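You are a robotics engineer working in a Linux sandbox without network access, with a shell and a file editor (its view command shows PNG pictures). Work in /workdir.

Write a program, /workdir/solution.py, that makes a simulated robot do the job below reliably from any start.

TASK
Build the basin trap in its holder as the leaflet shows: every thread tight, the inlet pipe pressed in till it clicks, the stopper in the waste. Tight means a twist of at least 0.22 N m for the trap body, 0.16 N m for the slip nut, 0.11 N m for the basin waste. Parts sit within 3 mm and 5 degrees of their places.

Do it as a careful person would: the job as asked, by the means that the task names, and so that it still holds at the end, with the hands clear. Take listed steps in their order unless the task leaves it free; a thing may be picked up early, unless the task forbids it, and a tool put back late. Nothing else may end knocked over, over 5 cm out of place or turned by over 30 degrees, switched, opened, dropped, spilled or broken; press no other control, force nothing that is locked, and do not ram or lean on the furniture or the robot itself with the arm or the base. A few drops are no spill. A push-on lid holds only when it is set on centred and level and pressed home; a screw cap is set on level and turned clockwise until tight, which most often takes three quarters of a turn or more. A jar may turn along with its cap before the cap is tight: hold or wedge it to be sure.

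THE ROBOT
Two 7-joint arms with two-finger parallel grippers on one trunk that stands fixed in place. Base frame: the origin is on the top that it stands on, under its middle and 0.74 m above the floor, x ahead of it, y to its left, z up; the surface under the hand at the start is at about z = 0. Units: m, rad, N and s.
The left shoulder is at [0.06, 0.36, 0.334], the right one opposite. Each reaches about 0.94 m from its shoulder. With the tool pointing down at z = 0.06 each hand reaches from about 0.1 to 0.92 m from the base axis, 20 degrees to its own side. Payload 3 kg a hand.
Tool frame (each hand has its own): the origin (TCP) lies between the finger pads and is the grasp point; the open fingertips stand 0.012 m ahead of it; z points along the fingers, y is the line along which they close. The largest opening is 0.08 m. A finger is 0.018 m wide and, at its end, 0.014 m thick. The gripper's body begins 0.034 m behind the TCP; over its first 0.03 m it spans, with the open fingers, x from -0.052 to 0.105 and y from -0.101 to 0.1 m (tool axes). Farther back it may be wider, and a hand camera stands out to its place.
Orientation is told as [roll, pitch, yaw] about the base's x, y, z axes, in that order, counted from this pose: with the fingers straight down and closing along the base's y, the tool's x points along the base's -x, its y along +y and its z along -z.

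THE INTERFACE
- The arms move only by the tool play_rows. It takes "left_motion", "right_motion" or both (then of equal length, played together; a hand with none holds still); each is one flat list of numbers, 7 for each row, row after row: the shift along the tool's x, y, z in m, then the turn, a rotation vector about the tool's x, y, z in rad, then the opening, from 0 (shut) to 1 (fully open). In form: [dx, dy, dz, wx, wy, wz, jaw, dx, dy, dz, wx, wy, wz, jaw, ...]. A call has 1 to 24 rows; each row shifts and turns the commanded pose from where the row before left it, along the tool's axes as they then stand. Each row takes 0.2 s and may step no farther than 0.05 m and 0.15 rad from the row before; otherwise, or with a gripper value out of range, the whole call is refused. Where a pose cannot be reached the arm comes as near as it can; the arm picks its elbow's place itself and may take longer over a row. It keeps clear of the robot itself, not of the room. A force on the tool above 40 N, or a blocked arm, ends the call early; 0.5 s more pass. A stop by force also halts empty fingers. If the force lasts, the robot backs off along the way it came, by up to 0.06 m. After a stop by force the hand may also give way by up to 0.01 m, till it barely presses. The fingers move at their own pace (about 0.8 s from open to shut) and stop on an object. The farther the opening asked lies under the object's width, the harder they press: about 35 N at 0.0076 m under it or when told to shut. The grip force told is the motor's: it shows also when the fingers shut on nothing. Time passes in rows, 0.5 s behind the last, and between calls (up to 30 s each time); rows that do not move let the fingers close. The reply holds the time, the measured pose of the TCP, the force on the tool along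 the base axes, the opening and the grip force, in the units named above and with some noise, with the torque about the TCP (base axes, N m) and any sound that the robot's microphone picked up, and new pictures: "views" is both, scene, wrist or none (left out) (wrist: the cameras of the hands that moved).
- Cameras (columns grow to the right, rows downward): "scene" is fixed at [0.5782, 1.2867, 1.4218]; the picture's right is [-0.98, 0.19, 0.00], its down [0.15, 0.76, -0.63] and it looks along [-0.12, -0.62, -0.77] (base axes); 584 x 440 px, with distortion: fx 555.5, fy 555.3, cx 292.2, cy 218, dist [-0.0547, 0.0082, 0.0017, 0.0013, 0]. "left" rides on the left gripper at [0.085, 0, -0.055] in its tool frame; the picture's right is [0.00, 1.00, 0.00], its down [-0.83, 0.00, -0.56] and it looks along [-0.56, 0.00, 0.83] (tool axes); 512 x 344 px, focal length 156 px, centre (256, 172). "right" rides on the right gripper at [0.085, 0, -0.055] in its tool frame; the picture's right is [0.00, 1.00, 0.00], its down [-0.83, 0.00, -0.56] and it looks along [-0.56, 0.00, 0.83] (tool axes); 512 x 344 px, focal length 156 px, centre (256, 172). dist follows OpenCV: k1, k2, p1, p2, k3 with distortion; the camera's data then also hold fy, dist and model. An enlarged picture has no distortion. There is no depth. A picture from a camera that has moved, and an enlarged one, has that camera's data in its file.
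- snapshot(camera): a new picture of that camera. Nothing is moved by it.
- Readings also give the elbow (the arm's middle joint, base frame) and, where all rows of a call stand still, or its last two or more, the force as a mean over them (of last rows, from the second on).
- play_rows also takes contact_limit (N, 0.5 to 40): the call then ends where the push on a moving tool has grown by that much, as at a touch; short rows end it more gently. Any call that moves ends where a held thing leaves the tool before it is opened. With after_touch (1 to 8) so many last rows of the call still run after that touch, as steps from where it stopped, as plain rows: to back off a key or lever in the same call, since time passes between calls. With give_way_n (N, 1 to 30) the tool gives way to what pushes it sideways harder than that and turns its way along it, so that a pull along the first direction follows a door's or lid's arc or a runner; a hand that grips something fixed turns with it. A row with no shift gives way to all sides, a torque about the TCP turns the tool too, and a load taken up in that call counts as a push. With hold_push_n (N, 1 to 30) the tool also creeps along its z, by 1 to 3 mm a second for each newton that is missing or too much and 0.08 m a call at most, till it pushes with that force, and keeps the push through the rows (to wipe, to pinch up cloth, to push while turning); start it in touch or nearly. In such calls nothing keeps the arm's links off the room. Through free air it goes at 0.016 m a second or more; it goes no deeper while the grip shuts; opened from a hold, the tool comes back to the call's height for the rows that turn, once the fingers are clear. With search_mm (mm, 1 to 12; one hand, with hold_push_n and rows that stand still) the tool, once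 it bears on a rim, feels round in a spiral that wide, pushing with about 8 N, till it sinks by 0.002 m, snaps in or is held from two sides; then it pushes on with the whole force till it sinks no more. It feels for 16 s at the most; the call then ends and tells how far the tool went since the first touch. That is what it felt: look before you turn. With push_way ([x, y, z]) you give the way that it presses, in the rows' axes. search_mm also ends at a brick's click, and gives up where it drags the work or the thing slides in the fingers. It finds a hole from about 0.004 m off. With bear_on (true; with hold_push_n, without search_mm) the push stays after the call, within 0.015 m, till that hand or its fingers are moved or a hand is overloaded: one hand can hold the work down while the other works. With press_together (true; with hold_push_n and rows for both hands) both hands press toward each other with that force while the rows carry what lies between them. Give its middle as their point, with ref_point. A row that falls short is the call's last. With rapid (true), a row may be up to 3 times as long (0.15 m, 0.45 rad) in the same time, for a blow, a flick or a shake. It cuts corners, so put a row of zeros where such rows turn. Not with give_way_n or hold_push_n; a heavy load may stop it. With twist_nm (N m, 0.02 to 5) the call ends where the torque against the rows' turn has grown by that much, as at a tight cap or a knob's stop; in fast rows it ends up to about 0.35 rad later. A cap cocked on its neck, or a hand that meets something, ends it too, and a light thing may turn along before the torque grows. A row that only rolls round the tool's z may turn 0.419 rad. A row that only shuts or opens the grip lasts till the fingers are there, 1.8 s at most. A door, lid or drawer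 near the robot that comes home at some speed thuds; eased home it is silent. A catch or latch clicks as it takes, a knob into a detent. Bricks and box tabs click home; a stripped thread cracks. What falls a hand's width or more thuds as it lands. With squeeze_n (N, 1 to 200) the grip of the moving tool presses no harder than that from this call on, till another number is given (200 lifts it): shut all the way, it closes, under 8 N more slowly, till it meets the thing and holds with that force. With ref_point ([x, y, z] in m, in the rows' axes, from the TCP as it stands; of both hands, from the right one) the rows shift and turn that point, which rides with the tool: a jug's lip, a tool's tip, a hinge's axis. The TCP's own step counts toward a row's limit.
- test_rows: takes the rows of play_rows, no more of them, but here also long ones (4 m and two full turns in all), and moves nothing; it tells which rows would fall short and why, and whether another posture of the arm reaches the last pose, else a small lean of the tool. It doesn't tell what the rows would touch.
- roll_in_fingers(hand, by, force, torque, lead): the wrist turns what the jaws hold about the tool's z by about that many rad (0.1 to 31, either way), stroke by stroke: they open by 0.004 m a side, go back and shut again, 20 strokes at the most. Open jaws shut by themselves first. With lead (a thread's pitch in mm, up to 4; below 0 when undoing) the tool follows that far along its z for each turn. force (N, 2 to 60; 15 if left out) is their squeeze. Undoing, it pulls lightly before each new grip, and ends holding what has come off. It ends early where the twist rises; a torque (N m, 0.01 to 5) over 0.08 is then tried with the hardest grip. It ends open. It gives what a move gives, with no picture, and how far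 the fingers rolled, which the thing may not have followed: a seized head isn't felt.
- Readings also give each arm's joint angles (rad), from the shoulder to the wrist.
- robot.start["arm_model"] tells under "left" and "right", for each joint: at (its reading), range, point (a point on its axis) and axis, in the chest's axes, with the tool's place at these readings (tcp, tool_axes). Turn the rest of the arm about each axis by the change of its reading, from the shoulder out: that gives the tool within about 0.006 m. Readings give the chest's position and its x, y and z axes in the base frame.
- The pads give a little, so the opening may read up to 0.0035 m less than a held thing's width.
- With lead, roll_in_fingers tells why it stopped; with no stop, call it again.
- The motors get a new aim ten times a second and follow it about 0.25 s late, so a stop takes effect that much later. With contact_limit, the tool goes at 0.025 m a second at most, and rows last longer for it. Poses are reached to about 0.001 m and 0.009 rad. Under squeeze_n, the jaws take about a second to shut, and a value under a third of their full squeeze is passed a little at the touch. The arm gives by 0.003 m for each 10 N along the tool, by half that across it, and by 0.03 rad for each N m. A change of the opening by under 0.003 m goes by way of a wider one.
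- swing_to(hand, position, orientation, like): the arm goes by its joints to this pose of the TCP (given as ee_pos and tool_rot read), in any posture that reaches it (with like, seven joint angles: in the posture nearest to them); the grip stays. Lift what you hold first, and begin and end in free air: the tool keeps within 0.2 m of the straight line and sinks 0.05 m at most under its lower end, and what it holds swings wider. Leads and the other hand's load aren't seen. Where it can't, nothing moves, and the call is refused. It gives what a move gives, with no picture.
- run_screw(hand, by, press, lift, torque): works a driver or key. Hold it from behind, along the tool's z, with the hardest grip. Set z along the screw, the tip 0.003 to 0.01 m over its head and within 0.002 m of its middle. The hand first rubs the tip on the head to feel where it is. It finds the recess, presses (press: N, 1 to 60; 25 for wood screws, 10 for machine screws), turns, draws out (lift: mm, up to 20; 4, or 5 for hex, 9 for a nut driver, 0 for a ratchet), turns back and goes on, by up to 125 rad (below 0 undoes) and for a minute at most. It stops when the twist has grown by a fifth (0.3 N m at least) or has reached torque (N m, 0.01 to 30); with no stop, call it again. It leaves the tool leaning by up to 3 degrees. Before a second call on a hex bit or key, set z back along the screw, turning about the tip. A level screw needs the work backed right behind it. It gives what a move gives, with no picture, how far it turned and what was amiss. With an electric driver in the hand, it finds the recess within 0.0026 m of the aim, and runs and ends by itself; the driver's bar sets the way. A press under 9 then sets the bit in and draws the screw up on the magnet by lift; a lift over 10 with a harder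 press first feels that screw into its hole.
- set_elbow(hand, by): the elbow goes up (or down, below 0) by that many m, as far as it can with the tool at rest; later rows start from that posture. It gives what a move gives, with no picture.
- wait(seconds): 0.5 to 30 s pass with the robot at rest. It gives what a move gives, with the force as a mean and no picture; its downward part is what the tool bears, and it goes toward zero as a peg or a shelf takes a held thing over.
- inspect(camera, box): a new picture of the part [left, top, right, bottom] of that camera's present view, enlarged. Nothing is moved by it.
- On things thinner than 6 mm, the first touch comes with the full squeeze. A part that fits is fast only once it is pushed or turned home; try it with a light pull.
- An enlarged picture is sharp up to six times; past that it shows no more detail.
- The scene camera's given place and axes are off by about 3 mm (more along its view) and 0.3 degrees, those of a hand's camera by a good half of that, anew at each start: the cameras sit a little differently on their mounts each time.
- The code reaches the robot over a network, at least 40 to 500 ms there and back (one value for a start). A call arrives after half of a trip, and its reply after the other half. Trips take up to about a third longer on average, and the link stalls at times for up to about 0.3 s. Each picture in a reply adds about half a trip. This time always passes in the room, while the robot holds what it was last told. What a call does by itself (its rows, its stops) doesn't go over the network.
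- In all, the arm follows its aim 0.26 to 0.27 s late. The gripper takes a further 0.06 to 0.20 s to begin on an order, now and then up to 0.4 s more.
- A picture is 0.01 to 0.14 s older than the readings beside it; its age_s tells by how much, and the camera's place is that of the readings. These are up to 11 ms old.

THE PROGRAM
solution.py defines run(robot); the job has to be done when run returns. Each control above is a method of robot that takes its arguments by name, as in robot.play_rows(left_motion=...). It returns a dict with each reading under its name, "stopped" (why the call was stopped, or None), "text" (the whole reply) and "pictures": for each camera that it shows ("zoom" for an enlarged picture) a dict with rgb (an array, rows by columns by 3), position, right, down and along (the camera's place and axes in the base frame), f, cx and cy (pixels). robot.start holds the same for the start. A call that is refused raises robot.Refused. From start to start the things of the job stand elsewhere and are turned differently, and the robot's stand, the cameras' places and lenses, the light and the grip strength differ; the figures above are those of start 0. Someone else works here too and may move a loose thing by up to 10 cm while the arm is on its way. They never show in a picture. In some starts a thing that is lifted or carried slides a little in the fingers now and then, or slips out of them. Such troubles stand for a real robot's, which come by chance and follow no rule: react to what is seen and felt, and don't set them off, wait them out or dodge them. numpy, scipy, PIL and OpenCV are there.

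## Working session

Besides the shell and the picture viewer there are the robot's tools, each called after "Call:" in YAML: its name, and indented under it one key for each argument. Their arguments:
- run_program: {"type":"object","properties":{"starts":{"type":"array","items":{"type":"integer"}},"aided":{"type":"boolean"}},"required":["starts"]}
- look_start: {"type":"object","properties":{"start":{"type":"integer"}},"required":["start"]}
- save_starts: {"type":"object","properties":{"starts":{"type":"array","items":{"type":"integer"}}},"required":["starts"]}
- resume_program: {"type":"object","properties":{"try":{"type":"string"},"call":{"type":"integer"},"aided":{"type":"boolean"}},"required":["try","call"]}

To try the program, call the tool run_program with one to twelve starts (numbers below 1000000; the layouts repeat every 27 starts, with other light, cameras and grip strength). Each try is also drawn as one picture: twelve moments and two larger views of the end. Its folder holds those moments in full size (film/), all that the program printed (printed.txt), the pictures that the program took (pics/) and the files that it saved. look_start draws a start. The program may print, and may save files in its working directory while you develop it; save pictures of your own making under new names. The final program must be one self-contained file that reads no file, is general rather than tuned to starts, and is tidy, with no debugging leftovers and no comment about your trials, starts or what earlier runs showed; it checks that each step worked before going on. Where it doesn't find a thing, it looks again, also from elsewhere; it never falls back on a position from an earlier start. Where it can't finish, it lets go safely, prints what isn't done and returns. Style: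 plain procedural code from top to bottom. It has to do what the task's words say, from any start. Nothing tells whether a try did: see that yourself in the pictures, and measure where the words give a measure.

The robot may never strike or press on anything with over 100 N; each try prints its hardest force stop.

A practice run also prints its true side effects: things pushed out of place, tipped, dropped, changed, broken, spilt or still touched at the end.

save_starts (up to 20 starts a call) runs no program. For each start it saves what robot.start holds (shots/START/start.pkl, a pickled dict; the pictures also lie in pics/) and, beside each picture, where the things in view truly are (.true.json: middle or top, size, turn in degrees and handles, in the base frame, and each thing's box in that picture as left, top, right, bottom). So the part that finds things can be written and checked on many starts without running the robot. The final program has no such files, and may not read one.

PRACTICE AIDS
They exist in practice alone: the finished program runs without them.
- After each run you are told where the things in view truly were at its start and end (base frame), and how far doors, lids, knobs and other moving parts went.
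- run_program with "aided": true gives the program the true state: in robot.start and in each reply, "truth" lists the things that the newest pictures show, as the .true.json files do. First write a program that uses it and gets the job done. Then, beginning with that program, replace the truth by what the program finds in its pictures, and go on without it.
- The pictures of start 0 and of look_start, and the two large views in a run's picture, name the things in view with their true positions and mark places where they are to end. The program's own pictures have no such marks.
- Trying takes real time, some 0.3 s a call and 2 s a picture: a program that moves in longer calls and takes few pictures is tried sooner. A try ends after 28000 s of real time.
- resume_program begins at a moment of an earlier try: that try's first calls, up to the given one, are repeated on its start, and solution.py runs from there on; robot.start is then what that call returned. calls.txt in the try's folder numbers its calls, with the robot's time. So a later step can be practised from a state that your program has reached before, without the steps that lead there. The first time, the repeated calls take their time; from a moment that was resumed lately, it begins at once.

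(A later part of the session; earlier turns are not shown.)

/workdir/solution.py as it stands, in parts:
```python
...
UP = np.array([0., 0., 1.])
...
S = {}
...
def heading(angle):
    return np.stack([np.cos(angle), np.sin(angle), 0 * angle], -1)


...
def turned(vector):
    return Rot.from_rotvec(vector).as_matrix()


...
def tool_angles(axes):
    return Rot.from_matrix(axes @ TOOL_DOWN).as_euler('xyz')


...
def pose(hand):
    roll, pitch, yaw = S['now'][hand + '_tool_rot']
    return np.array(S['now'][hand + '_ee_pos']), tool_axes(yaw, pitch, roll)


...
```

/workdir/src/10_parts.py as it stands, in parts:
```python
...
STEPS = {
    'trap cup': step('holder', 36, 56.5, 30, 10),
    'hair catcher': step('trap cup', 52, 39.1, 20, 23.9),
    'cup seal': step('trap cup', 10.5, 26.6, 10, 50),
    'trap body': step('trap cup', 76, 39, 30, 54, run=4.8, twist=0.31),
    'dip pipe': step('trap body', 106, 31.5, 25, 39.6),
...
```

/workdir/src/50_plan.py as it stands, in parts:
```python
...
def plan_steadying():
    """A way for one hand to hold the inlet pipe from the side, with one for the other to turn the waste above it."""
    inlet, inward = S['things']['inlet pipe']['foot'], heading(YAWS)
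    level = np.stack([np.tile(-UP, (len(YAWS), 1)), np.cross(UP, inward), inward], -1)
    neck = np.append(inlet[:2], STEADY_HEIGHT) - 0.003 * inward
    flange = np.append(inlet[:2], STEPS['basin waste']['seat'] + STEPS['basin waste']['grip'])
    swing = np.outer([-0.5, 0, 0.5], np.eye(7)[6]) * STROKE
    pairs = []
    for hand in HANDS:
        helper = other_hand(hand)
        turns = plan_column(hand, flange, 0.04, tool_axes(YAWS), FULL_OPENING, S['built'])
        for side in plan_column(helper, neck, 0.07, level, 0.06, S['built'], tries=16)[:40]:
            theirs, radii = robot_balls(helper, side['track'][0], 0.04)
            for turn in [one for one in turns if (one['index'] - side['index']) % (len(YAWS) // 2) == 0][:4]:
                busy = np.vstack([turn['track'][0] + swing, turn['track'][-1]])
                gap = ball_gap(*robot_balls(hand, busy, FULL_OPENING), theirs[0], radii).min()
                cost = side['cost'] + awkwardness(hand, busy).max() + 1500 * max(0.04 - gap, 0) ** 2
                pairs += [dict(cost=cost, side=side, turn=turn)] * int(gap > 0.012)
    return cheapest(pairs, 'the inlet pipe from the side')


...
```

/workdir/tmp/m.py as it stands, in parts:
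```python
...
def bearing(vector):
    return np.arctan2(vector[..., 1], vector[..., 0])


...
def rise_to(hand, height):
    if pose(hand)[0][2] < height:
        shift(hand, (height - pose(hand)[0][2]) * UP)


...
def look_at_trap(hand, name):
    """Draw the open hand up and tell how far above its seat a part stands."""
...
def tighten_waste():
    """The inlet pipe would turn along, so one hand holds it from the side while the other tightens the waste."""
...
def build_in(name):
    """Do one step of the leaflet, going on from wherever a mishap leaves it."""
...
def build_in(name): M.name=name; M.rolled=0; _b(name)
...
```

```bash
cd /workdir && python3 - <<'E'
s=open('src/50_plan.py').read()
s=s.replace("""    level = np.stack([np.tile(-UP, (len(YAWS), 1)), np.cross(UP, inward), inward], -1)
""","""    level = np.stack([np.tile(-UP, (len(YAWS), 1)), np.cross(UP, inward), inward], -1) @ turned([0, 0.07, 0])
""")
open('src/50_plan.py','w').write(s)
E
cat > harness.py <<'E'

# ======== dev harness
import pickle, time, os, traceback, json
np.set_printoptions(suppress=True, precision=4, linewidth=220)
H = dict(n=0, log=open('log.txt', 'w'), truth={}, views=[], pics=0)
def log(*a):
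    H['log'].write(' '.join(str(x) for x in a) + '\n'); H['log'].flush()
_call = call
def call(control, **k):
    t0 = time.process_time()
    try:
        r = _call(control, **k)
    except S['robot'].Refused as e:
        H['n'] += 1; log(H['n'], control, 'REFUSED', e); raise
    H['n'] += 1
    hand = k.get('hand') or k.get('camera') or ('left' if 'left_motion' in k else 'right' if 'right_motion' in k else S['hand'])
    brief = {a: (round(v, 3) if isinstance(v, float) else v) for a, v in k.items() if a not in ('left_motion', 'right_motion', 'position', 'orientation', 'like', 'hand', 'camera', 'push_way')}
    m = k.get(hand + '_motion')
    extra = ''
    if m: m = np.reshape(m, (-1, 7)); extra = 'x%d d=%s w=%.2f jaw=%.3f' % (len(m), np.round(m[:, :3].sum(0) * 1000, 1), m[:, 5].sum(), m[-1, 6] * .08)
    if r.get('pictures'): H['pics'] += len(r['pictures']); extra += ' pic#%d' % H['pics']
    if 'left_ee_pos' in r:
        extra += ' -> %s op=%.4f F=%s' % (np.array(r[hand + '_ee_pos']), r[hand + '_opening'], r[hand + '_ft_force'])
    log(H['n'], 't=%.1f' % r.get('time', -1), control, hand[0], brief or '', extra, ('STOP ' + r['stopped']) if r.get('stopped') else '', ('HEARD %s' % r['heard']) if r.get('heard') else '', ('rolled %s' % r['fingers rolled']) if 'fingers rolled' in r else '')
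    if 'search_mm' in k or control == 'roll_in_fingers': log('   TEXT', ' | '.join(l for l in r['text'].split('\n') if not l.startswith(('left_', 'right_', 'chest', 'time')))[:400])
    for o in truth_items(r): H['truth'][o['name']] = o
    return r
def truth_items(r):
    t = r.get('truth') or []
    if isinstance(t, dict): t = t.get('things') or [o for v in t.values() for o in (v['things'] if isinstance(v, dict) else v)]
    return [o for o in t if isinstance(o, dict) and 'name' in o]
def true_foot(name):
    o = H['truth'].get(name)
    if not o or 'centre' not in o: return None
    return np.array([*o['centre'][:2], o['foot_top_z'][0]]) - (name == 'trap body') * 0.0135 * heading(np.radians(o['yaw']))
def versus(name, foot):
    t = true_foot(name)
    return '' if t is None else 'err_mm=%s' % np.round((foot - t) * 1000, 1)
def traced(fname, after):
    f = globals()[fname]
    def g(*a, **k):
        r = f(*a, **k); after(r, *a, **k); return r
    globals()[fname] = g
def after_fit(r, views, name, foot, axes, spread, *a):
    if len(spread) > 2: log('   fit', name, 'q=%.2f' % r[3], 'foot', r[0], 'moved', np.round((r[0] - foot) * 1000, 1), 'tilt=%.3f' % np.hypot(*r[1][:2, 2]), versus(name, r[0]), np.round(r[2] * 1000, 1) if name == 'holder' else '')
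traced('fit', after_fit)
traced('best_turn', lambda r, v, name, *a: log('   turn', name, 'q=%.2f' % r, 'yaw=%.1f' % np.degrees(bearing(S['things'][name]['axes'][:, 0])), 'true', H['truth'].get(name, {}).get('yaw')))
traced('ring_high_side', lambda r, *a: log('   ring', r))
traced('measure_on_trap', lambda r, *a: log('   on_trap', a[1], r))
traced('plan_grasp', lambda p, name: log('   grasp', name, p['hand'], 'cost=%.2f' % p['cost'], 'angles', tool_angles(p['axes']), 'q', np.round(p['track'][0], 2)))
traced('find_parts', lambda r, c, names: [log('   found', n, S['things'][n]['foot'], versus(n, S['things'][n]['foot'])) if n in S['things'] else log('   NOT found', n, true_foot(n)) for n in names])
traced('find_furniture', lambda r, c: log('   furniture', r, S['holder'], S['board'], S['table'], S['balance']))
def keep_view(r, hand, points):
    H['views'].append((H['n'], dict(r, rgb=r['rgb'].astype(np.uint8), readings={k: v for k, v in r['readings'].items() if k not in ('pictures', 'text')}), dump()))
traced('close_up', keep_view)
def dump():
    import copy
    return copy.deepcopy({k: v for k, v in S.items() if k not in ('robot', 'now', 'lens', 'arm')})
def save(tag):
    pickle.dump(dict(dump(), lens=S['lens'], arm=S['arm'], n=H['n']), open('state_%d_%s.pkl' % (H['n'], tag.replace(' ', '_')), 'wb'))
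for _f in ('build_in', 'put_on', 'secure', 'tighten_waste'):
    def wrap_f(fname=_f, f=globals()[_f]):
        def g(*a):
            log('==', fname, *a); save(fname + '_' + (a[-1] if a else '')); return f(*a)
        globals()[fname] = g
    wrap_f()
_print = print
def print(*a):
    log('PRINT', *a)
    if a[0] != 'Done:': _print('[%d]' % H['n'], *a)
_run = run
def run(robot):
    try:
        path = open('/workdir/tmp/resume.txt').read().strip()
        if not path:
            for o in truth_items(robot.start): H['truth'][o['name']] = o
            _run(robot)
        else:
            S.clear(); S.update(pickle.load(open('/workdir/' + path, 'rb'))); H['n'] = S.pop('n'); S.update(robot=robot, now=robot.start)
            if 'left_ee_pos' not in robot.start: call('wait', seconds=0.5)
            if 'tighten_waste' in path: tighten_waste(); look_at_trap(S['hand'], 'basin waste')
            names = list(STEPS); tag = path.rsplit('/', 1)[1][:-4]
            first = max([i for i, n in enumerate(names) if tag.endswith(n.replace(' ', '_'))] or [10])
            for n in names[first:]: build_in(n); print('Done:', n)
            rise_to(S['hand'], pose(S['hand'])[0][2] + 0.06)
    except Exception:
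        log(traceback.format_exc()); _print(traceback.format_exc()[-600:])
    pickle.dump(dict(views=H['views'], arm=S['arm'], lens=S['lens']), open('views.pkl', 'wb'))
    _print('calls', H['n'], 'time', S['now']['time'])
E
cat > mk.sh <<'E'
#!/bin/bash
# mk.sh [state.pkl] -> dev solution ; mk.sh final -> plain solution
cd /workdir
if [ "$1" = final ]; then cat src/*.py > solution.py; else echo -n "$1" > tmp/resume.txt; cat src/*.py harness.py > solution.py; fi
python3 -c "import ast;ast.parse(open('solution.py').read())"
E
chmod +x mk.sh; ./mk.sh; ls runs | tail -3
```

```text
030_start9
031_start9
032_start9
```

Call:
run_program:
  starts: [1]
  aided: true

```text
start 1: the program ran to its end; ended at 2065 s after 1069 calls; force stops 0; side effects: none; picture: runs/033_start1/film.png
truly, at the start (base frame, m): trap cup middle [0.253, -0.115, 0.026], turned -91.0 degrees; hair catcher middle [0.077, 0.16, 0.026], turned 68.0 degrees; cup seal middle [0.263, 0.233, 0.02], turned -95.0 degrees; dip pipe middle [0.406, -0.308, 0.055], turned -12.0 degrees; neck seal middle [0.256, 0.158, 0.021], turned -95.0 degrees; waste washer middle [0.25, 0.088, 0.02], turned -95.0 degrees; waste stopper middle [0.156, 0.08, 0.014], turned -79.0 degrees; trap body middle [0.37, 0.341, 0.037], turned 124.0 degrees; slip nut middle [0.483, 0.051, 0.012], turned 156.0 degrees; inlet pipe middle [0.493, -0.259, 0.024], turned 58.0 degrees; basin waste middle [0.1, -0.166, 0.019], turned -88.0 degrees; trap leaflet middle [0.675, -0.088, 0.133], turned -83.0 degrees; seal board middle [0.257, 0.163, 0.009], turned -95.0 degrees
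truly, at the end (base frame, m): trap cup middle [0.34, -0.049, 0.036], turned -90.0 degrees; hair catcher middle [0.34, -0.049, 0.049], turned -36.0 degrees; cup seal middle [0.34, -0.049, 0.052], turned -89.0 degrees; dip pipe middle [0.34, -0.049, 0.095], turned 7.0 degrees; neck seal middle [0.34, -0.049, 0.134], turned -112.0 degrees; waste washer middle [0.34, -0.048, 0.171], turned -144.0 degrees; waste stopper middle [0.156, 0.08, 0.014], turned -79.0 degrees; trap body middle [0.34, -0.063, 0.091], turned -89.0 degrees; slip nut middle [0.34, -0.049, 0.13], turned -53.0 degrees; inlet pipe middle [0.34, -0.049, 0.158], turned 78.0 degrees; basin waste middle [0.34, -0.049, 0.191], turned 162.0 degrees; seal board middle [0.257, 0.163, 0.009], turned -95.0 degrees; trap leaflet middle [0.675, -0.088, 0.133], turned -83.0 degrees
[456] Trying again: the basin waste does not come tight
[579] Trying again: the basin waste does not come tight
[702] Trying again: the basin waste does not come tight
[823] Trying again: the basin waste does not come tight
[945] Trying again: the basin waste does not come tight
[1067] Trying again: the basin waste does not come tight
[1068] Stopped: the basin waste could not be built in. Not done: basin waste, waste stopper.
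calls 1069 time 2064.8
```

```bash
cd /workdir; grep -n "==\|fit\|found\|ring\|on_trap\|turn\|furn\|STOP\|HEARD" runs/033_start1/log.txt | head -150 | cut -c1-210
```

```text
14:   furniture True [ 0.3402 -0.0504  1.5734] [0.2567 0.1642 1.4837] [[ 1.      0.0026  0.      0.829 ]
18:   turn trap body q=0.71 yaw=130.3 true 124.0
19:   found trap cup [ 0.2549 -0.1143  0.    ] err_mm=[1.9 0.7 0. ]
20:   found hair catcher [0.0782 0.1615 0.    ] err_mm=[1.2 1.5 0. ]
21:   found cup seal [0.2628 0.2339 0.018 ] err_mm=[-0.2  0.9  0. ]
22:   found trap body [0.3817 0.3291 0.    ] err_mm=[ 4.2 -0.7  0. ]
23:   found dip pipe [ 0.4078 -0.3076  0.    ] err_mm=[1.8 0.4 0. ]
24:   found neck seal [0.2561 0.1586 0.018 ] err_mm=[0.1 0.6 0. ]
25:   found slip nut [0.4804 0.0519 0.    ] err_mm=[-2.6  0.9  0. ]
26:   found inlet pipe [ 0.4944 -0.2588  0.    ] err_mm=[1.4 0.2 0. ]
27:   found waste washer [0.2524 0.0881 0.018 ] err_mm=[2.4 0.1 0. ]
28:   found basin waste [ 0.102  -0.1651  0.    ] err_mm=[2.  0.9 0. ]
29:   found waste stopper [0.1571 0.0821 0.    ] err_mm=[1.1 2.1 0. ]
44:   fit holder q=0.88 foot [ 0.3398 -0.0496  0.    ] moved [-0.5  0.8  0. ] tilt=0.000  [ 2.2  0.7 -5.   0.2  0.  -0.4]
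60:   fit holder q=0.90 foot [ 0.3408 -0.0504  0.    ] moved [ 1.  -0.8  0. ] tilt=0.000  [ 1.6 -0.3 -2.1  0.2  0.4 -0.1]
61:== build_in trap cup
72:   fit trap cup q=0.96 foot [ 0.2523 -0.1144  0.    ] moved [ 0.1 -0.1  0. ] tilt=0.000 err_mm=[-0.7  0.6  0. ] 
78:== put_on left trap cup
80:   fit trap cup q=0.69 foot [ 0.2524 -0.1114  0.0763] moved [ 1.1 -0.9  0.6] tilt=0.003 err_mm=[-0.6  0.6  0.3] 
81:   turn trap cup q=0.59 yaw=28.8 true -91.0
85:   fit trap cup q=0.67 foot [ 0.3409 -0.0504  0.0441] moved [ 0.1  0.3 -0.6] tilt=0.008 err_mm=[-0.1 -0.4  0.1] 
86:   turn trap cup q=0.55 yaw=30.0 true -90.0
92:== secure left trap cup
96:   fit trap cup q=0.93 foot [ 0.3394 -0.0497  0.0098] moved [ 0.2  0.3 -0.2] tilt=0.005 err_mm=[-0.6  0.3 -0.2] 
97:   on_trap trap cup -9.765899514319108e-05
99:== build_in hair catcher
112:   fit hair catcher q=0.92 foot [0.0768 0.1597 0.    ] moved [ 0.3 -0.   0. ] tilt=0.000 err_mm=[-0.2 -0.3  0. ] 
125:   fit hair catcher q=0.93 foot [0.0769 0.1604 0.    ] moved [ 0.1 -0.2  0. ] tilt=0.000 err_mm=[-0.1  0.4  0. ] 
131:== put_on right hair catcher
140:   fit hair catcher q=0.81 foot [ 0.3429 -0.0504  0.0839] moved [ 1.6 -0.1  0.4] tilt=0.011 err_mm=[0.9 0.6 0.9] 
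141:   fit trap cup q=0.71 foot [ 0.3401 -0.0506  0.01  ] moved [-0.4 -0.4  0. ] tilt=0.006 err_mm=[ 0.1 -0.6  0. ] 
146:== secure right hair catcher
150:   fit hair catcher q=0.94 foot [ 0.3406 -0.0513  0.0233] moved [-0.1 -0.1  0.4] tilt=0.001 err_mm=[ 0.6 -0.3  0.3] 
151:   on_trap hair catcher -0.0005902626555307875
153:== build_in cup seal
163:   fit cup seal q=0.89 foot [0.2634 0.2323 0.018 ] moved [-0.3  0.2  0. ] tilt=0.000 err_mm=[ 0.4 -0.7  0. ] 
169:== put_on right cup seal
174:   fit cup seal q=0.90 foot [ 0.341  -0.0513  0.1069] moved [ 0.1 -0.3  0.6] tilt=0.005 err_mm=[ 1.  -0.3  0.9] 
175:   fit trap cup q=0.74 foot [ 0.3409 -0.0499  0.01  ] moved [-0.7  0.1 -0. ] tilt=0.004 err_mm=[ 1.9  0.1 -0. ] 
182:== secure right cup seal
185:   ring [0.2588 0.9659 0.    ]
197:   ring None
199:== build_in trap body
210:   fit trap body q=0.73 foot [0.3781 0.3293 0.    ] moved [-0.1  0.2  0. ] tilt=0.000 err_mm=[ 0.5 -0.5  0. ] 
211:   turn trap body q=0.71 yaw=122.9 true 124.0
217:== put_on right trap body
219:   fit trap body q=0.83 foot [0.3774 0.3266 0.0602] moved [0.2 0.3 0.4] tilt=0.008 err_mm=[ 0.8 -1.2 -0.8] 
220:   turn trap body q=0.62 yaw=124.5 true 124.0
226:   fit trap body q=0.65 foot [ 0.3425 -0.0511  0.0977] moved [ 1.2 -1.   0.1] tilt=0.011 err_mm=[ 1.3 -0.4  0.7] 
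227:   turn trap body q=0.76 yaw=-78.6 true -78.0
228:   fit trap cup q=0.62 foot [ 0.3431 -0.0493  0.0101] moved [1.2 0.7 0.1] tilt=0.002 err_mm=[3.1 1.7 0.1] 
231:169 t=273.9 play_rows r {'contact_limit': 5} x4 d=[-0.  -0.1 16.7] w=0.00 jaw=0.000 -> [ 0.3426 -0.049   0.1412] op=0.0390 F=[-0.4, -0.4, 0.0] STOP stopped in row 4 (right hand): the force on the tool chang
233:== secure right trap body
237:173 t=345.9 roll_in_fingers r {'by': 7.283, 'force': 25, 'torque': 0.31, 'lead': 2.4}  -> [ 0.3414 -0.0504  0.1318] op=0.0590 F=[-0.3, -0.2, 0.0] STOP the twist at the wrist rose to the torque asked for  ro
243:   fit trap body q=0.65 foot [ 0.3412 -0.0495  0.0523] moved [-0.8 -0.7  0.8] tilt=0.001 err_mm=[ 1.2  0.  -1.7] 
244:   turn trap body q=0.57 yaw=-90.1 true -90.0
245:   on_trap trap body -0.0016805669538909572
247:== build_in dip pipe
254:   fit dip pipe q=0.73 foot [ 0.4073 -0.3084  0.    ] moved [0.4 0.1 0. ] tilt=0.000 err_mm=[ 1.3 -0.4  0. ] 
260:== put_on right dip pipe
265:   fit dip pipe q=0.92 foot [ 0.3403 -0.0517  0.1502] moved [-0.2 -1.2 -0.2] tilt=0.004 err_mm=[0.3 0.3 0.2] 
266:   fit trap body q=0.65 foot [ 0.3412 -0.0504  0.054 ] moved [0.  0.1 0. ] tilt=0.002 err_mm=[ 1.2 -0.9  0. ] 
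271:== secure right dip pipe
275:   fit dip pipe q=0.76 foot [ 0.3404 -0.0492  0.0386] moved [0.1 0.  0. ] tilt=0.003 err_mm=[ 0.4 -0.2 -1.4] 
276:   on_trap dip pipe -0.0009109534014047054
278:== build_in neck seal
286:   fit neck seal q=0.87 foot [0.2572 0.1574 0.018 ] moved [ 0.2 -0.3  0. ] tilt=0.000 err_mm=[ 1.2 -0.6  0. ] 
292:== put_on right neck seal
298:   fit neck seal q=0.67 foot [ 0.3401 -0.0517  0.1798] moved [-0.2 -1.1  0.4] tilt=0.002 err_mm=[ 0.1 -0.7  0.8] 
299:   fit dip pipe q=0.95 foot [ 0.3411 -0.0495  0.0396] moved [0.1 0.2 0. ] tilt=0.003 err_mm=[ 1.1 -0.5 -0.4] 
315:== secure right neck seal
318:   ring [0.7071 0.7071 0.    ]
329:   ring None
331:== build_in slip nut
339:   fit slip nut q=0.78 foot [0.4832 0.0502 0.    ] moved [0.1 0.1 0. ] tilt=0.000 err_mm=[ 0.2 -0.8  0. ] 
345:== put_on right slip nut
350:   fit slip nut q=0.74 foot [ 0.3409 -0.0511  0.1718] moved [ 0.2 -0.4  0.2] tilt=0.013 err_mm=[ 0.9 -0.1 -0.2] 
351:   fit dip pipe q=0.66 foot [ 0.3412 -0.0488  0.0397] moved [-0.3  0.2  0.1] tilt=0.003 err_mm=[ 1.2  0.2 -0.3] 
356:== secure right slip nut
360:263 t=562.6 roll_in_fingers r {'by': 9.247, 'force': 25, 'torque': 0.23, 'lead': 2.4}  -> [ 0.3405 -0.0495  0.1344] op=0.0740 F=[0.0, -0.2, 0.2] STOP the twist at the wrist rose to the torque asked for  rol
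366:   fit slip nut q=0.80 foot [ 0.3406 -0.0501  0.1184] moved [ 0.6  0.  -1.2] tilt=0.009 err_mm=[ 0.6 -0.1  0.4] 
367:   on_trap slip nut 0.000555096531104663
369:== build_in inlet pipe
376:   fit inlet pipe q=0.85 foot [ 0.4936 -0.2596  0.    ] moved [0.  0.1 0. ] tilt=0.000 err_mm=[ 0.6 -0.6  0. ] 
382:== put_on right inlet pipe
387:   fit inlet pipe q=0.22 foot [ 0.3413 -0.0512  0.1714] moved [ 0.2 -0.4 -0.4] tilt=0.004 err_mm=[1.3 0.8 5.4] 
388:   fit inlet pipe q=0.86 foot [ 0.3397 -0.0527  0.167 ] moved [-0.6 -0.2  0.1] tilt=0.014 err_mm=[-0.3 -0.7  1. ] 
389:   fit inlet pipe q=0.57 foot [ 0.3394 -0.0527  0.167 ] moved [ 0.5 -0.3  0.1] tilt=0.055 err_mm=[-0.6 -0.7  1. ] 
390:   fit inlet pipe q=0.86 foot [ 0.3392 -0.0527  0.1673] moved [-2.5 -0.3  0.4] tilt=0.013 err_mm=[-0.8 -0.7  1.3] 
391:   fit dip pipe q=0.76 foot [ 0.3411 -0.0503  0.0396] moved [-0.1  0.   0. ] tilt=0.003 err_mm=[ 1.1 -0.3 -0.4] 
401:291 t=599.5 play_rows r {'hold_push_n': 4} x6 d=[0. 0. 0.] w=0.00 jaw=0.000 -> [ 0.3433 -0.0495  0.1827] op=0.0477 F=[-0.3, -0.3, 2.5]  HEARD snap 
402:== secure right inlet pipe
406:   fit inlet pipe q=0.83 foot [ 0.3415 -0.0499  0.1344] moved [-0.1  0.2  0.3] tilt=0.002 err_mm=[0.5 0.1 0.4] 
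407:   on_trap inlet pipe -0.00017956285113259875
409:== build_in waste washer
416:   fit waste washer q=0.94 foot [0.2511 0.0875 0.018 ] moved [0.5 0.2 0. ] tilt=0.000 err_mm=[ 1.1 -0.5  0. ] 
422:== put_on right waste washer
427:   fit waste washer q=0.82 foot [ 0.3413 -0.0496  0.2128] moved [0.8 0.7 0.3] tilt=0.009 err_mm=[ 0.3 -0.6  0.8] 
428:   fit inlet pipe q=0.86 foot [ 0.3411 -0.0498  0.1345] moved [ 0.   0.1 -0.1] tilt=0.006 err_mm=[0.1 0.2 0.5] 
434:== secure right waste washer
437:   ring None
439:== build_in basin waste
456:   fit basin waste q=0.80 foot [ 0.1001 -0.1658  0.    ] moved [-0.1  0.1  0. ] tilt=0.000 err_mm=[0.1 0.2 0. ] 
462:== put_on left basin waste
467:   fit basin waste q=0.80 foot [ 0.3411 -0.0494  0.2049] moved [0.1 1.  0.3] tilt=0.013 err_mm=[0.1 0.6 0.9] 
468:   fit inlet pipe q=0.79 foot [ 0.3401 -0.0488  0.1345] moved [-0.4  0.4 -0.1] tilt=0.010 err_mm=[-0.9  1.2  0.5] 
475:== secure left basin waste
484:== tighten_waste
503:   fit basin waste q=0.61 foot [ 0.3402 -0.0493  0.1747] moved [ 0.   0.1 -0.3] tilt=0.006 err_mm=[ 1.2  0.7 -1.3] 
504:   on_trap basin waste 0.0014078961149402221
534:399 t=855.7 play_rows r {'twist_nm': 0.16} x22 d=[0. 0. 0.] w=1.10 jaw=0.000 -> [ 0.3392 -0.0495  0.2151] op=0.0560 F=[-1.0, -0.1, 0.0] STOP stopped in row 15 (right hand): the torque grew by the amount ask
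538:403 t=861.4 play_rows r {'twist_nm': 0.16} x22 d=[0. 0. 0.] w=1.10 jaw=0.000 -> [ 0.3402 -0.0497  0.2161] op=0.0573 F=[0.0, -0.6, 0.5] STOP stopped in row 2 (right hand): the torque grew by the amount asked
542:407 t=866.6 play_rows r {'twist_nm': 0.16} x22 d=[0. 0. 0.] w=1.10 jaw=0.000 -> [ 0.3404 -0.0497  0.2161] op=0.0574 F=[0.0, -1.1, -0.1] STOP stopped in row 3 (right hand): the torque grew by the amount aske
546:411 t=871.5 play_rows r {'twist_nm': 0.16} x22 d=[0. 0. 0.] w=1.10 jaw=0.000 -> [ 0.3402 -0.049   0.2159] op=0.0576 F=[-0.1, 0.0, -0.1] STOP stopped in row 2 (right hand): the torque grew by the amount aske
550:415 t=876.4 play_rows r {'twist_nm': 0.16} x22 d=[0. 0. 0.] w=1.10 jaw=0.000 -> [ 0.3401 -0.049   0.2158] op=0.0573 F=[0.5, -0.5, 0.0] STOP stopped in row 2 (right hand): the torque grew by the amount asked
554:419 t=881.3 play_rows r {'twist_nm': 0.16} x22 d=[0. 0. 0.] w=1.10 jaw=0.000 -> [ 0.3399 -0.049   0.2157] op=0.0576 F=[1.1, -0.4, -0.3] STOP stopped in row 2 (right hand): the torque grew by the amount aske
558:423 t=886.2 play_rows r {'twist_nm': 0.16} x22 d=[0. 0. 0.] w=1.10 jaw=0.000 -> [ 0.3397 -0.0496  0.2157] op=0.0579 F=[0.3, -0.1, 0.0] STOP stopped in row 2 (right hand): the torque grew by the amount asked
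562:427 t=891.1 play_rows r {'twist_nm': 0.16} x22 d=[0. 0. 0.] w=1.10 jaw=0.000 -> [ 0.3403 -0.0492  0.2162] op=0.0578 F=[0.3, 0.7, -0.5] STOP stopped in row 2 (right hand): the torque grew by the amount asked
566:431 t=896.1 play_rows r {'twist_nm': 0.16} x22 d=[0. 0. 0.] w=1.10 jaw=0.000 -> [ 0.34   -0.0488  0.2163] op=0.0577 F=[0.0, -0.2, 0.4] STOP stopped in row 2 (right hand): the torque grew by the amount asked
570:435 t=901.0 play_rows r {'twist_nm': 0.16} x22 d=[0. 0. 0.] w=1.10 jaw=0.000 -> [ 0.34   -0.0498  0.2158] op=0.0578 F=[0.3, -0.6, -0.4] STOP stopped in row 2 (right hand): the torque grew by the amount aske
574:439 t=905.9 play_rows r {'twist_nm': 0.16} x22 d=[0. 0. 0.] w=1.10 jaw=0.000 -> [ 0.3399 -0.0497  0.2157] op=0.0574 F=[0.1, 0.9, 1.1] STOP stopped in row 2 (right hand): the torque grew by the amount asked;
578:443 t=910.9 play_rows r {'twist_nm': 0.16} x22 d=[0. 0. 0.] w=1.10 jaw=0.000 -> [ 0.3398 -0.0495  0.2157] op=0.0572 F=[-0.3, 0.1, -0.2] STOP stopped in row 2 (right hand): the torque grew by the amount aske
582:447 t=915.8 play_rows r {'twist_nm': 0.16} x22 d=[0. 0. 0.] w=1.10 jaw=0.000 -> [ 0.3396 -0.0494  0.2155] op=0.0567 F=[-0.7, 0.2, 0.5] STOP stopped in row 2 (right hand): the torque grew by the amount asked
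586:451 t=920.7 play_rows r {'twist_nm': 0.16} x22 d=[0. 0. 0.] w=1.10 jaw=0.000 -> [ 0.3402 -0.0497  0.216 ] op=0.0558 F=[-0.3, 0.3, 0.7] STOP stopped in row 2 (right hand): the torque grew by the amount asked
593:== secure right basin waste
603:   fit basin waste q=0.54 foot [ 0.3394 -0.0496  0.1721] moved [-0.3 -0.3 -0.4] tilt=0.002 err_mm=[-0.6 -0.6 -0.9] 
604:   on_trap basin waste -0.0013668184683137904
616:== tighten_waste
635:   fit basin waste q=0.79 foot [ 0.339  -0.0498  0.1729] moved [ 0.1 -0.2 -0.1] tilt=0.003 err_mm=[ 1.   0.2 -0.1] 
636:   on_trap basin waste -0.00046770909279476386
642:498 t=1051.4 play_rows r {'twist_nm': 0.16} x22 d=[0. 0. 0.] w=1.10 jaw=0.000 -> [ 0.3381 -0.0493  0.2135] op=0.0573 F=[-0.3, 0.9, -0.7] STOP stopped in row 2 (right hand): the torque grew by the amount ask
646:502 t=1056.3 play_rows r {'twist_nm': 0.16} x22 d=[0. 0. 0.] w=1.10 jaw=0.000 -> [ 0.3383 -0.0505  0.2136] op=0.0574 F=[0.1, -0.2, -0.1] STOP stopped in row 2 (right hand): the torque grew by the amount ask
650:506 t=1061.2 play_rows r {'twist_nm': 0.16} x22 d=[0. 0. 0.] w=1.10 jaw=0.000 -> [ 0.3387 -0.0505  0.2126] op=0.0575 F=[-0.1, -0.3, 0.9] STOP stopped in row 2 (right hand): the torque grew by the amount ask
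654:510 t=1066.6 play_rows r {'twist_nm': 0.16} x22 d=[0. 0. 0.] w=1.10 jaw=0.000 -> [ 0.3385 -0.0502  0.2134] op=0.0577 F=[0.5, 0.2, -0.2] STOP stopped in row 2 (right hand): the torque grew by the amount aske
658:514 t=1071.5 play_rows r {'twist_nm': 0.16} x22 d=[0. 0. 0.] w=1.10 jaw=0.000 -> [ 0.339  -0.0506  0.2133] op=0.0573 F=[0.5, -0.3, -0.2] STOP stopped in row 2 (right hand): the torque grew by the amount ask
662:518 t=1076.4 play_rows r {'twist_nm': 0.16} x22 d=[0. 0. 0.] w=1.10 jaw=0.000 -> [ 0.3384 -0.0501  0.2133] op=0.0574 F=[-0.3, 0.3, 0.7] STOP stopped in row 2 (right hand): the torque grew by the amount aske
666:522 t=1081.3 play_rows r {'twist_nm': 0.16} x22 d=[0. 0. 0.] w=1.10 jaw=0.000 -> [ 0.3385 -0.0502  0.2131] op=0.0573 F=[0.2, -0.4, 0.6] STOP stopped in row 2 (right hand): the torque grew by the amount aske
670:526 t=1086.2 play_rows r {'twist_nm': 0.16} x22 d=[0. 0. 0.] w=1.10 jaw=0.000 -> [ 0.3391 -0.0502  0.2131] op=0.0575 F=[0.3, 0.7, 0.1] STOP stopped in row 2 (right hand): the torque grew by the amount asked
674:530 t=1091.1 play_rows r {'twist_nm': 0.16} x22 d=[0. 0. 0.] w=1.10 jaw=0.000 -> [ 0.3389 -0.0502  0.2135] op=0.0574 F=[0.1, -1.2, -0.9] STOP stopped in row 2 (right hand): the torque grew by the amount ask
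678:534 t=1096.2 play_rows r {'twist_nm': 0.16} x22 d=[0. 0. 0.] w=1.10 jaw=0.000 -> [ 0.3386 -0.0504  0.2134] op=0.0574 F=[0.1, 0.1, -0.9] STOP stopped in row 2 (right hand): the torque grew by the amount aske
682:538 t=1101.5 play_rows r {'twist_nm': 0.16} x22 d=[0. 0. 0.] w=1.10 jaw=0.000 -> [ 0.3385 -0.0503  0.2134] op=0.0577 F=[0.8, -0.2, -0.3] STOP stopped in row 2 (right hand): the torque grew by the amount ask
686:542 t=1106.4 play_rows r {'twist_nm': 0.16} x22 d=[0. 0. 0.] w=1.10 jaw=0.000 -> [ 0.3386 -0.0502  0.2133] op=0.0576 F=[0.5, 0.6, 0.1] STOP stopped in row 2 (right hand): the torque grew by the amount asked
690:546 t=1111.3 play_rows r {'twist_nm': 0.16} x22 d=[0. 0. 0.] w=1.10 jaw=0.000 -> [ 0.3394 -0.0502  0.2131] op=0.0578 F=[-1.3, -0.8, 0.3] STOP stopped in row 2 (right hand): the torque grew by the amount ask
694:550 t=1116.2 play_rows r {'twist_nm': 0.16} x22 d=[0. 0. 0.] w=1.10 jaw=0.000 -> [ 0.3391 -0.0503  0.2131] op=0.0576 F=[-0.5, -0.7, -0.1] STOP stopped in row 2 (right hand): the torque grew by the amount as
698:554 t=1121.1 play_rows r {'twist_nm': 0.16} x22 d=[0. 0. 0.] w=1.10 jaw=0.000 -> [ 0.3387 -0.05    0.2144] op=0.0577 F=[0.5, 0.5, -0.7] STOP stopped in row 2 (right hand): the torque grew by the amount aske
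702:558 t=1126.0 play_rows r {'twist_nm': 0.16} x22 d=[0. 0. 0.] w=1.10 jaw=0.000 -> [ 0.339  -0.0501  0.2131] op=0.0574 F=[0.6, 0.3, 0.0] STOP stopped in row 2 (right hand): the torque grew by the amount asked
706:562 t=1130.9 play_rows r {'twist_nm': 0.16} x22 d=[0. 0. 0.] w=1.10 jaw=0.000 -> [ 0.3389 -0.051   0.2131] op=0.0569 F=[0.6, -1.0, 0.0] STOP stopped in row 2 (right hand): the torque grew by the amount aske
710:566 t=1135.8 play_rows r {'twist_nm': 0.16} x22 d=[0. 0. 0.] w=1.10 jaw=0.000 -> [ 0.3391 -0.0499  0.213 ] op=0.0563 F=[-0.3, 0.2, 0.9] STOP stopped in row 2 (right hand): the torque grew by the amount aske
714:570 t=1140.7 play_rows r {'twist_nm': 0.16} x22 d=[0. 0. 0.] w=1.10 jaw=0.000 -> [ 0.3386 -0.0501  0.2132] op=0.0557 F=[0.5, -0.2, 0.4] STOP stopped in row 2 (right hand): the torque grew by the amount aske
718:574 t=1145.6 play_rows r {'twist_nm': 0.16} x22 d=[0. 0. 0.] w=1.10 jaw=0.000 -> [ 0.3386 -0.0501  0.2131] op=0.0555 F=[-0.3, -0.5, 0.0] STOP stopped in row 2 (right hand): the torque grew by the amount ask
```

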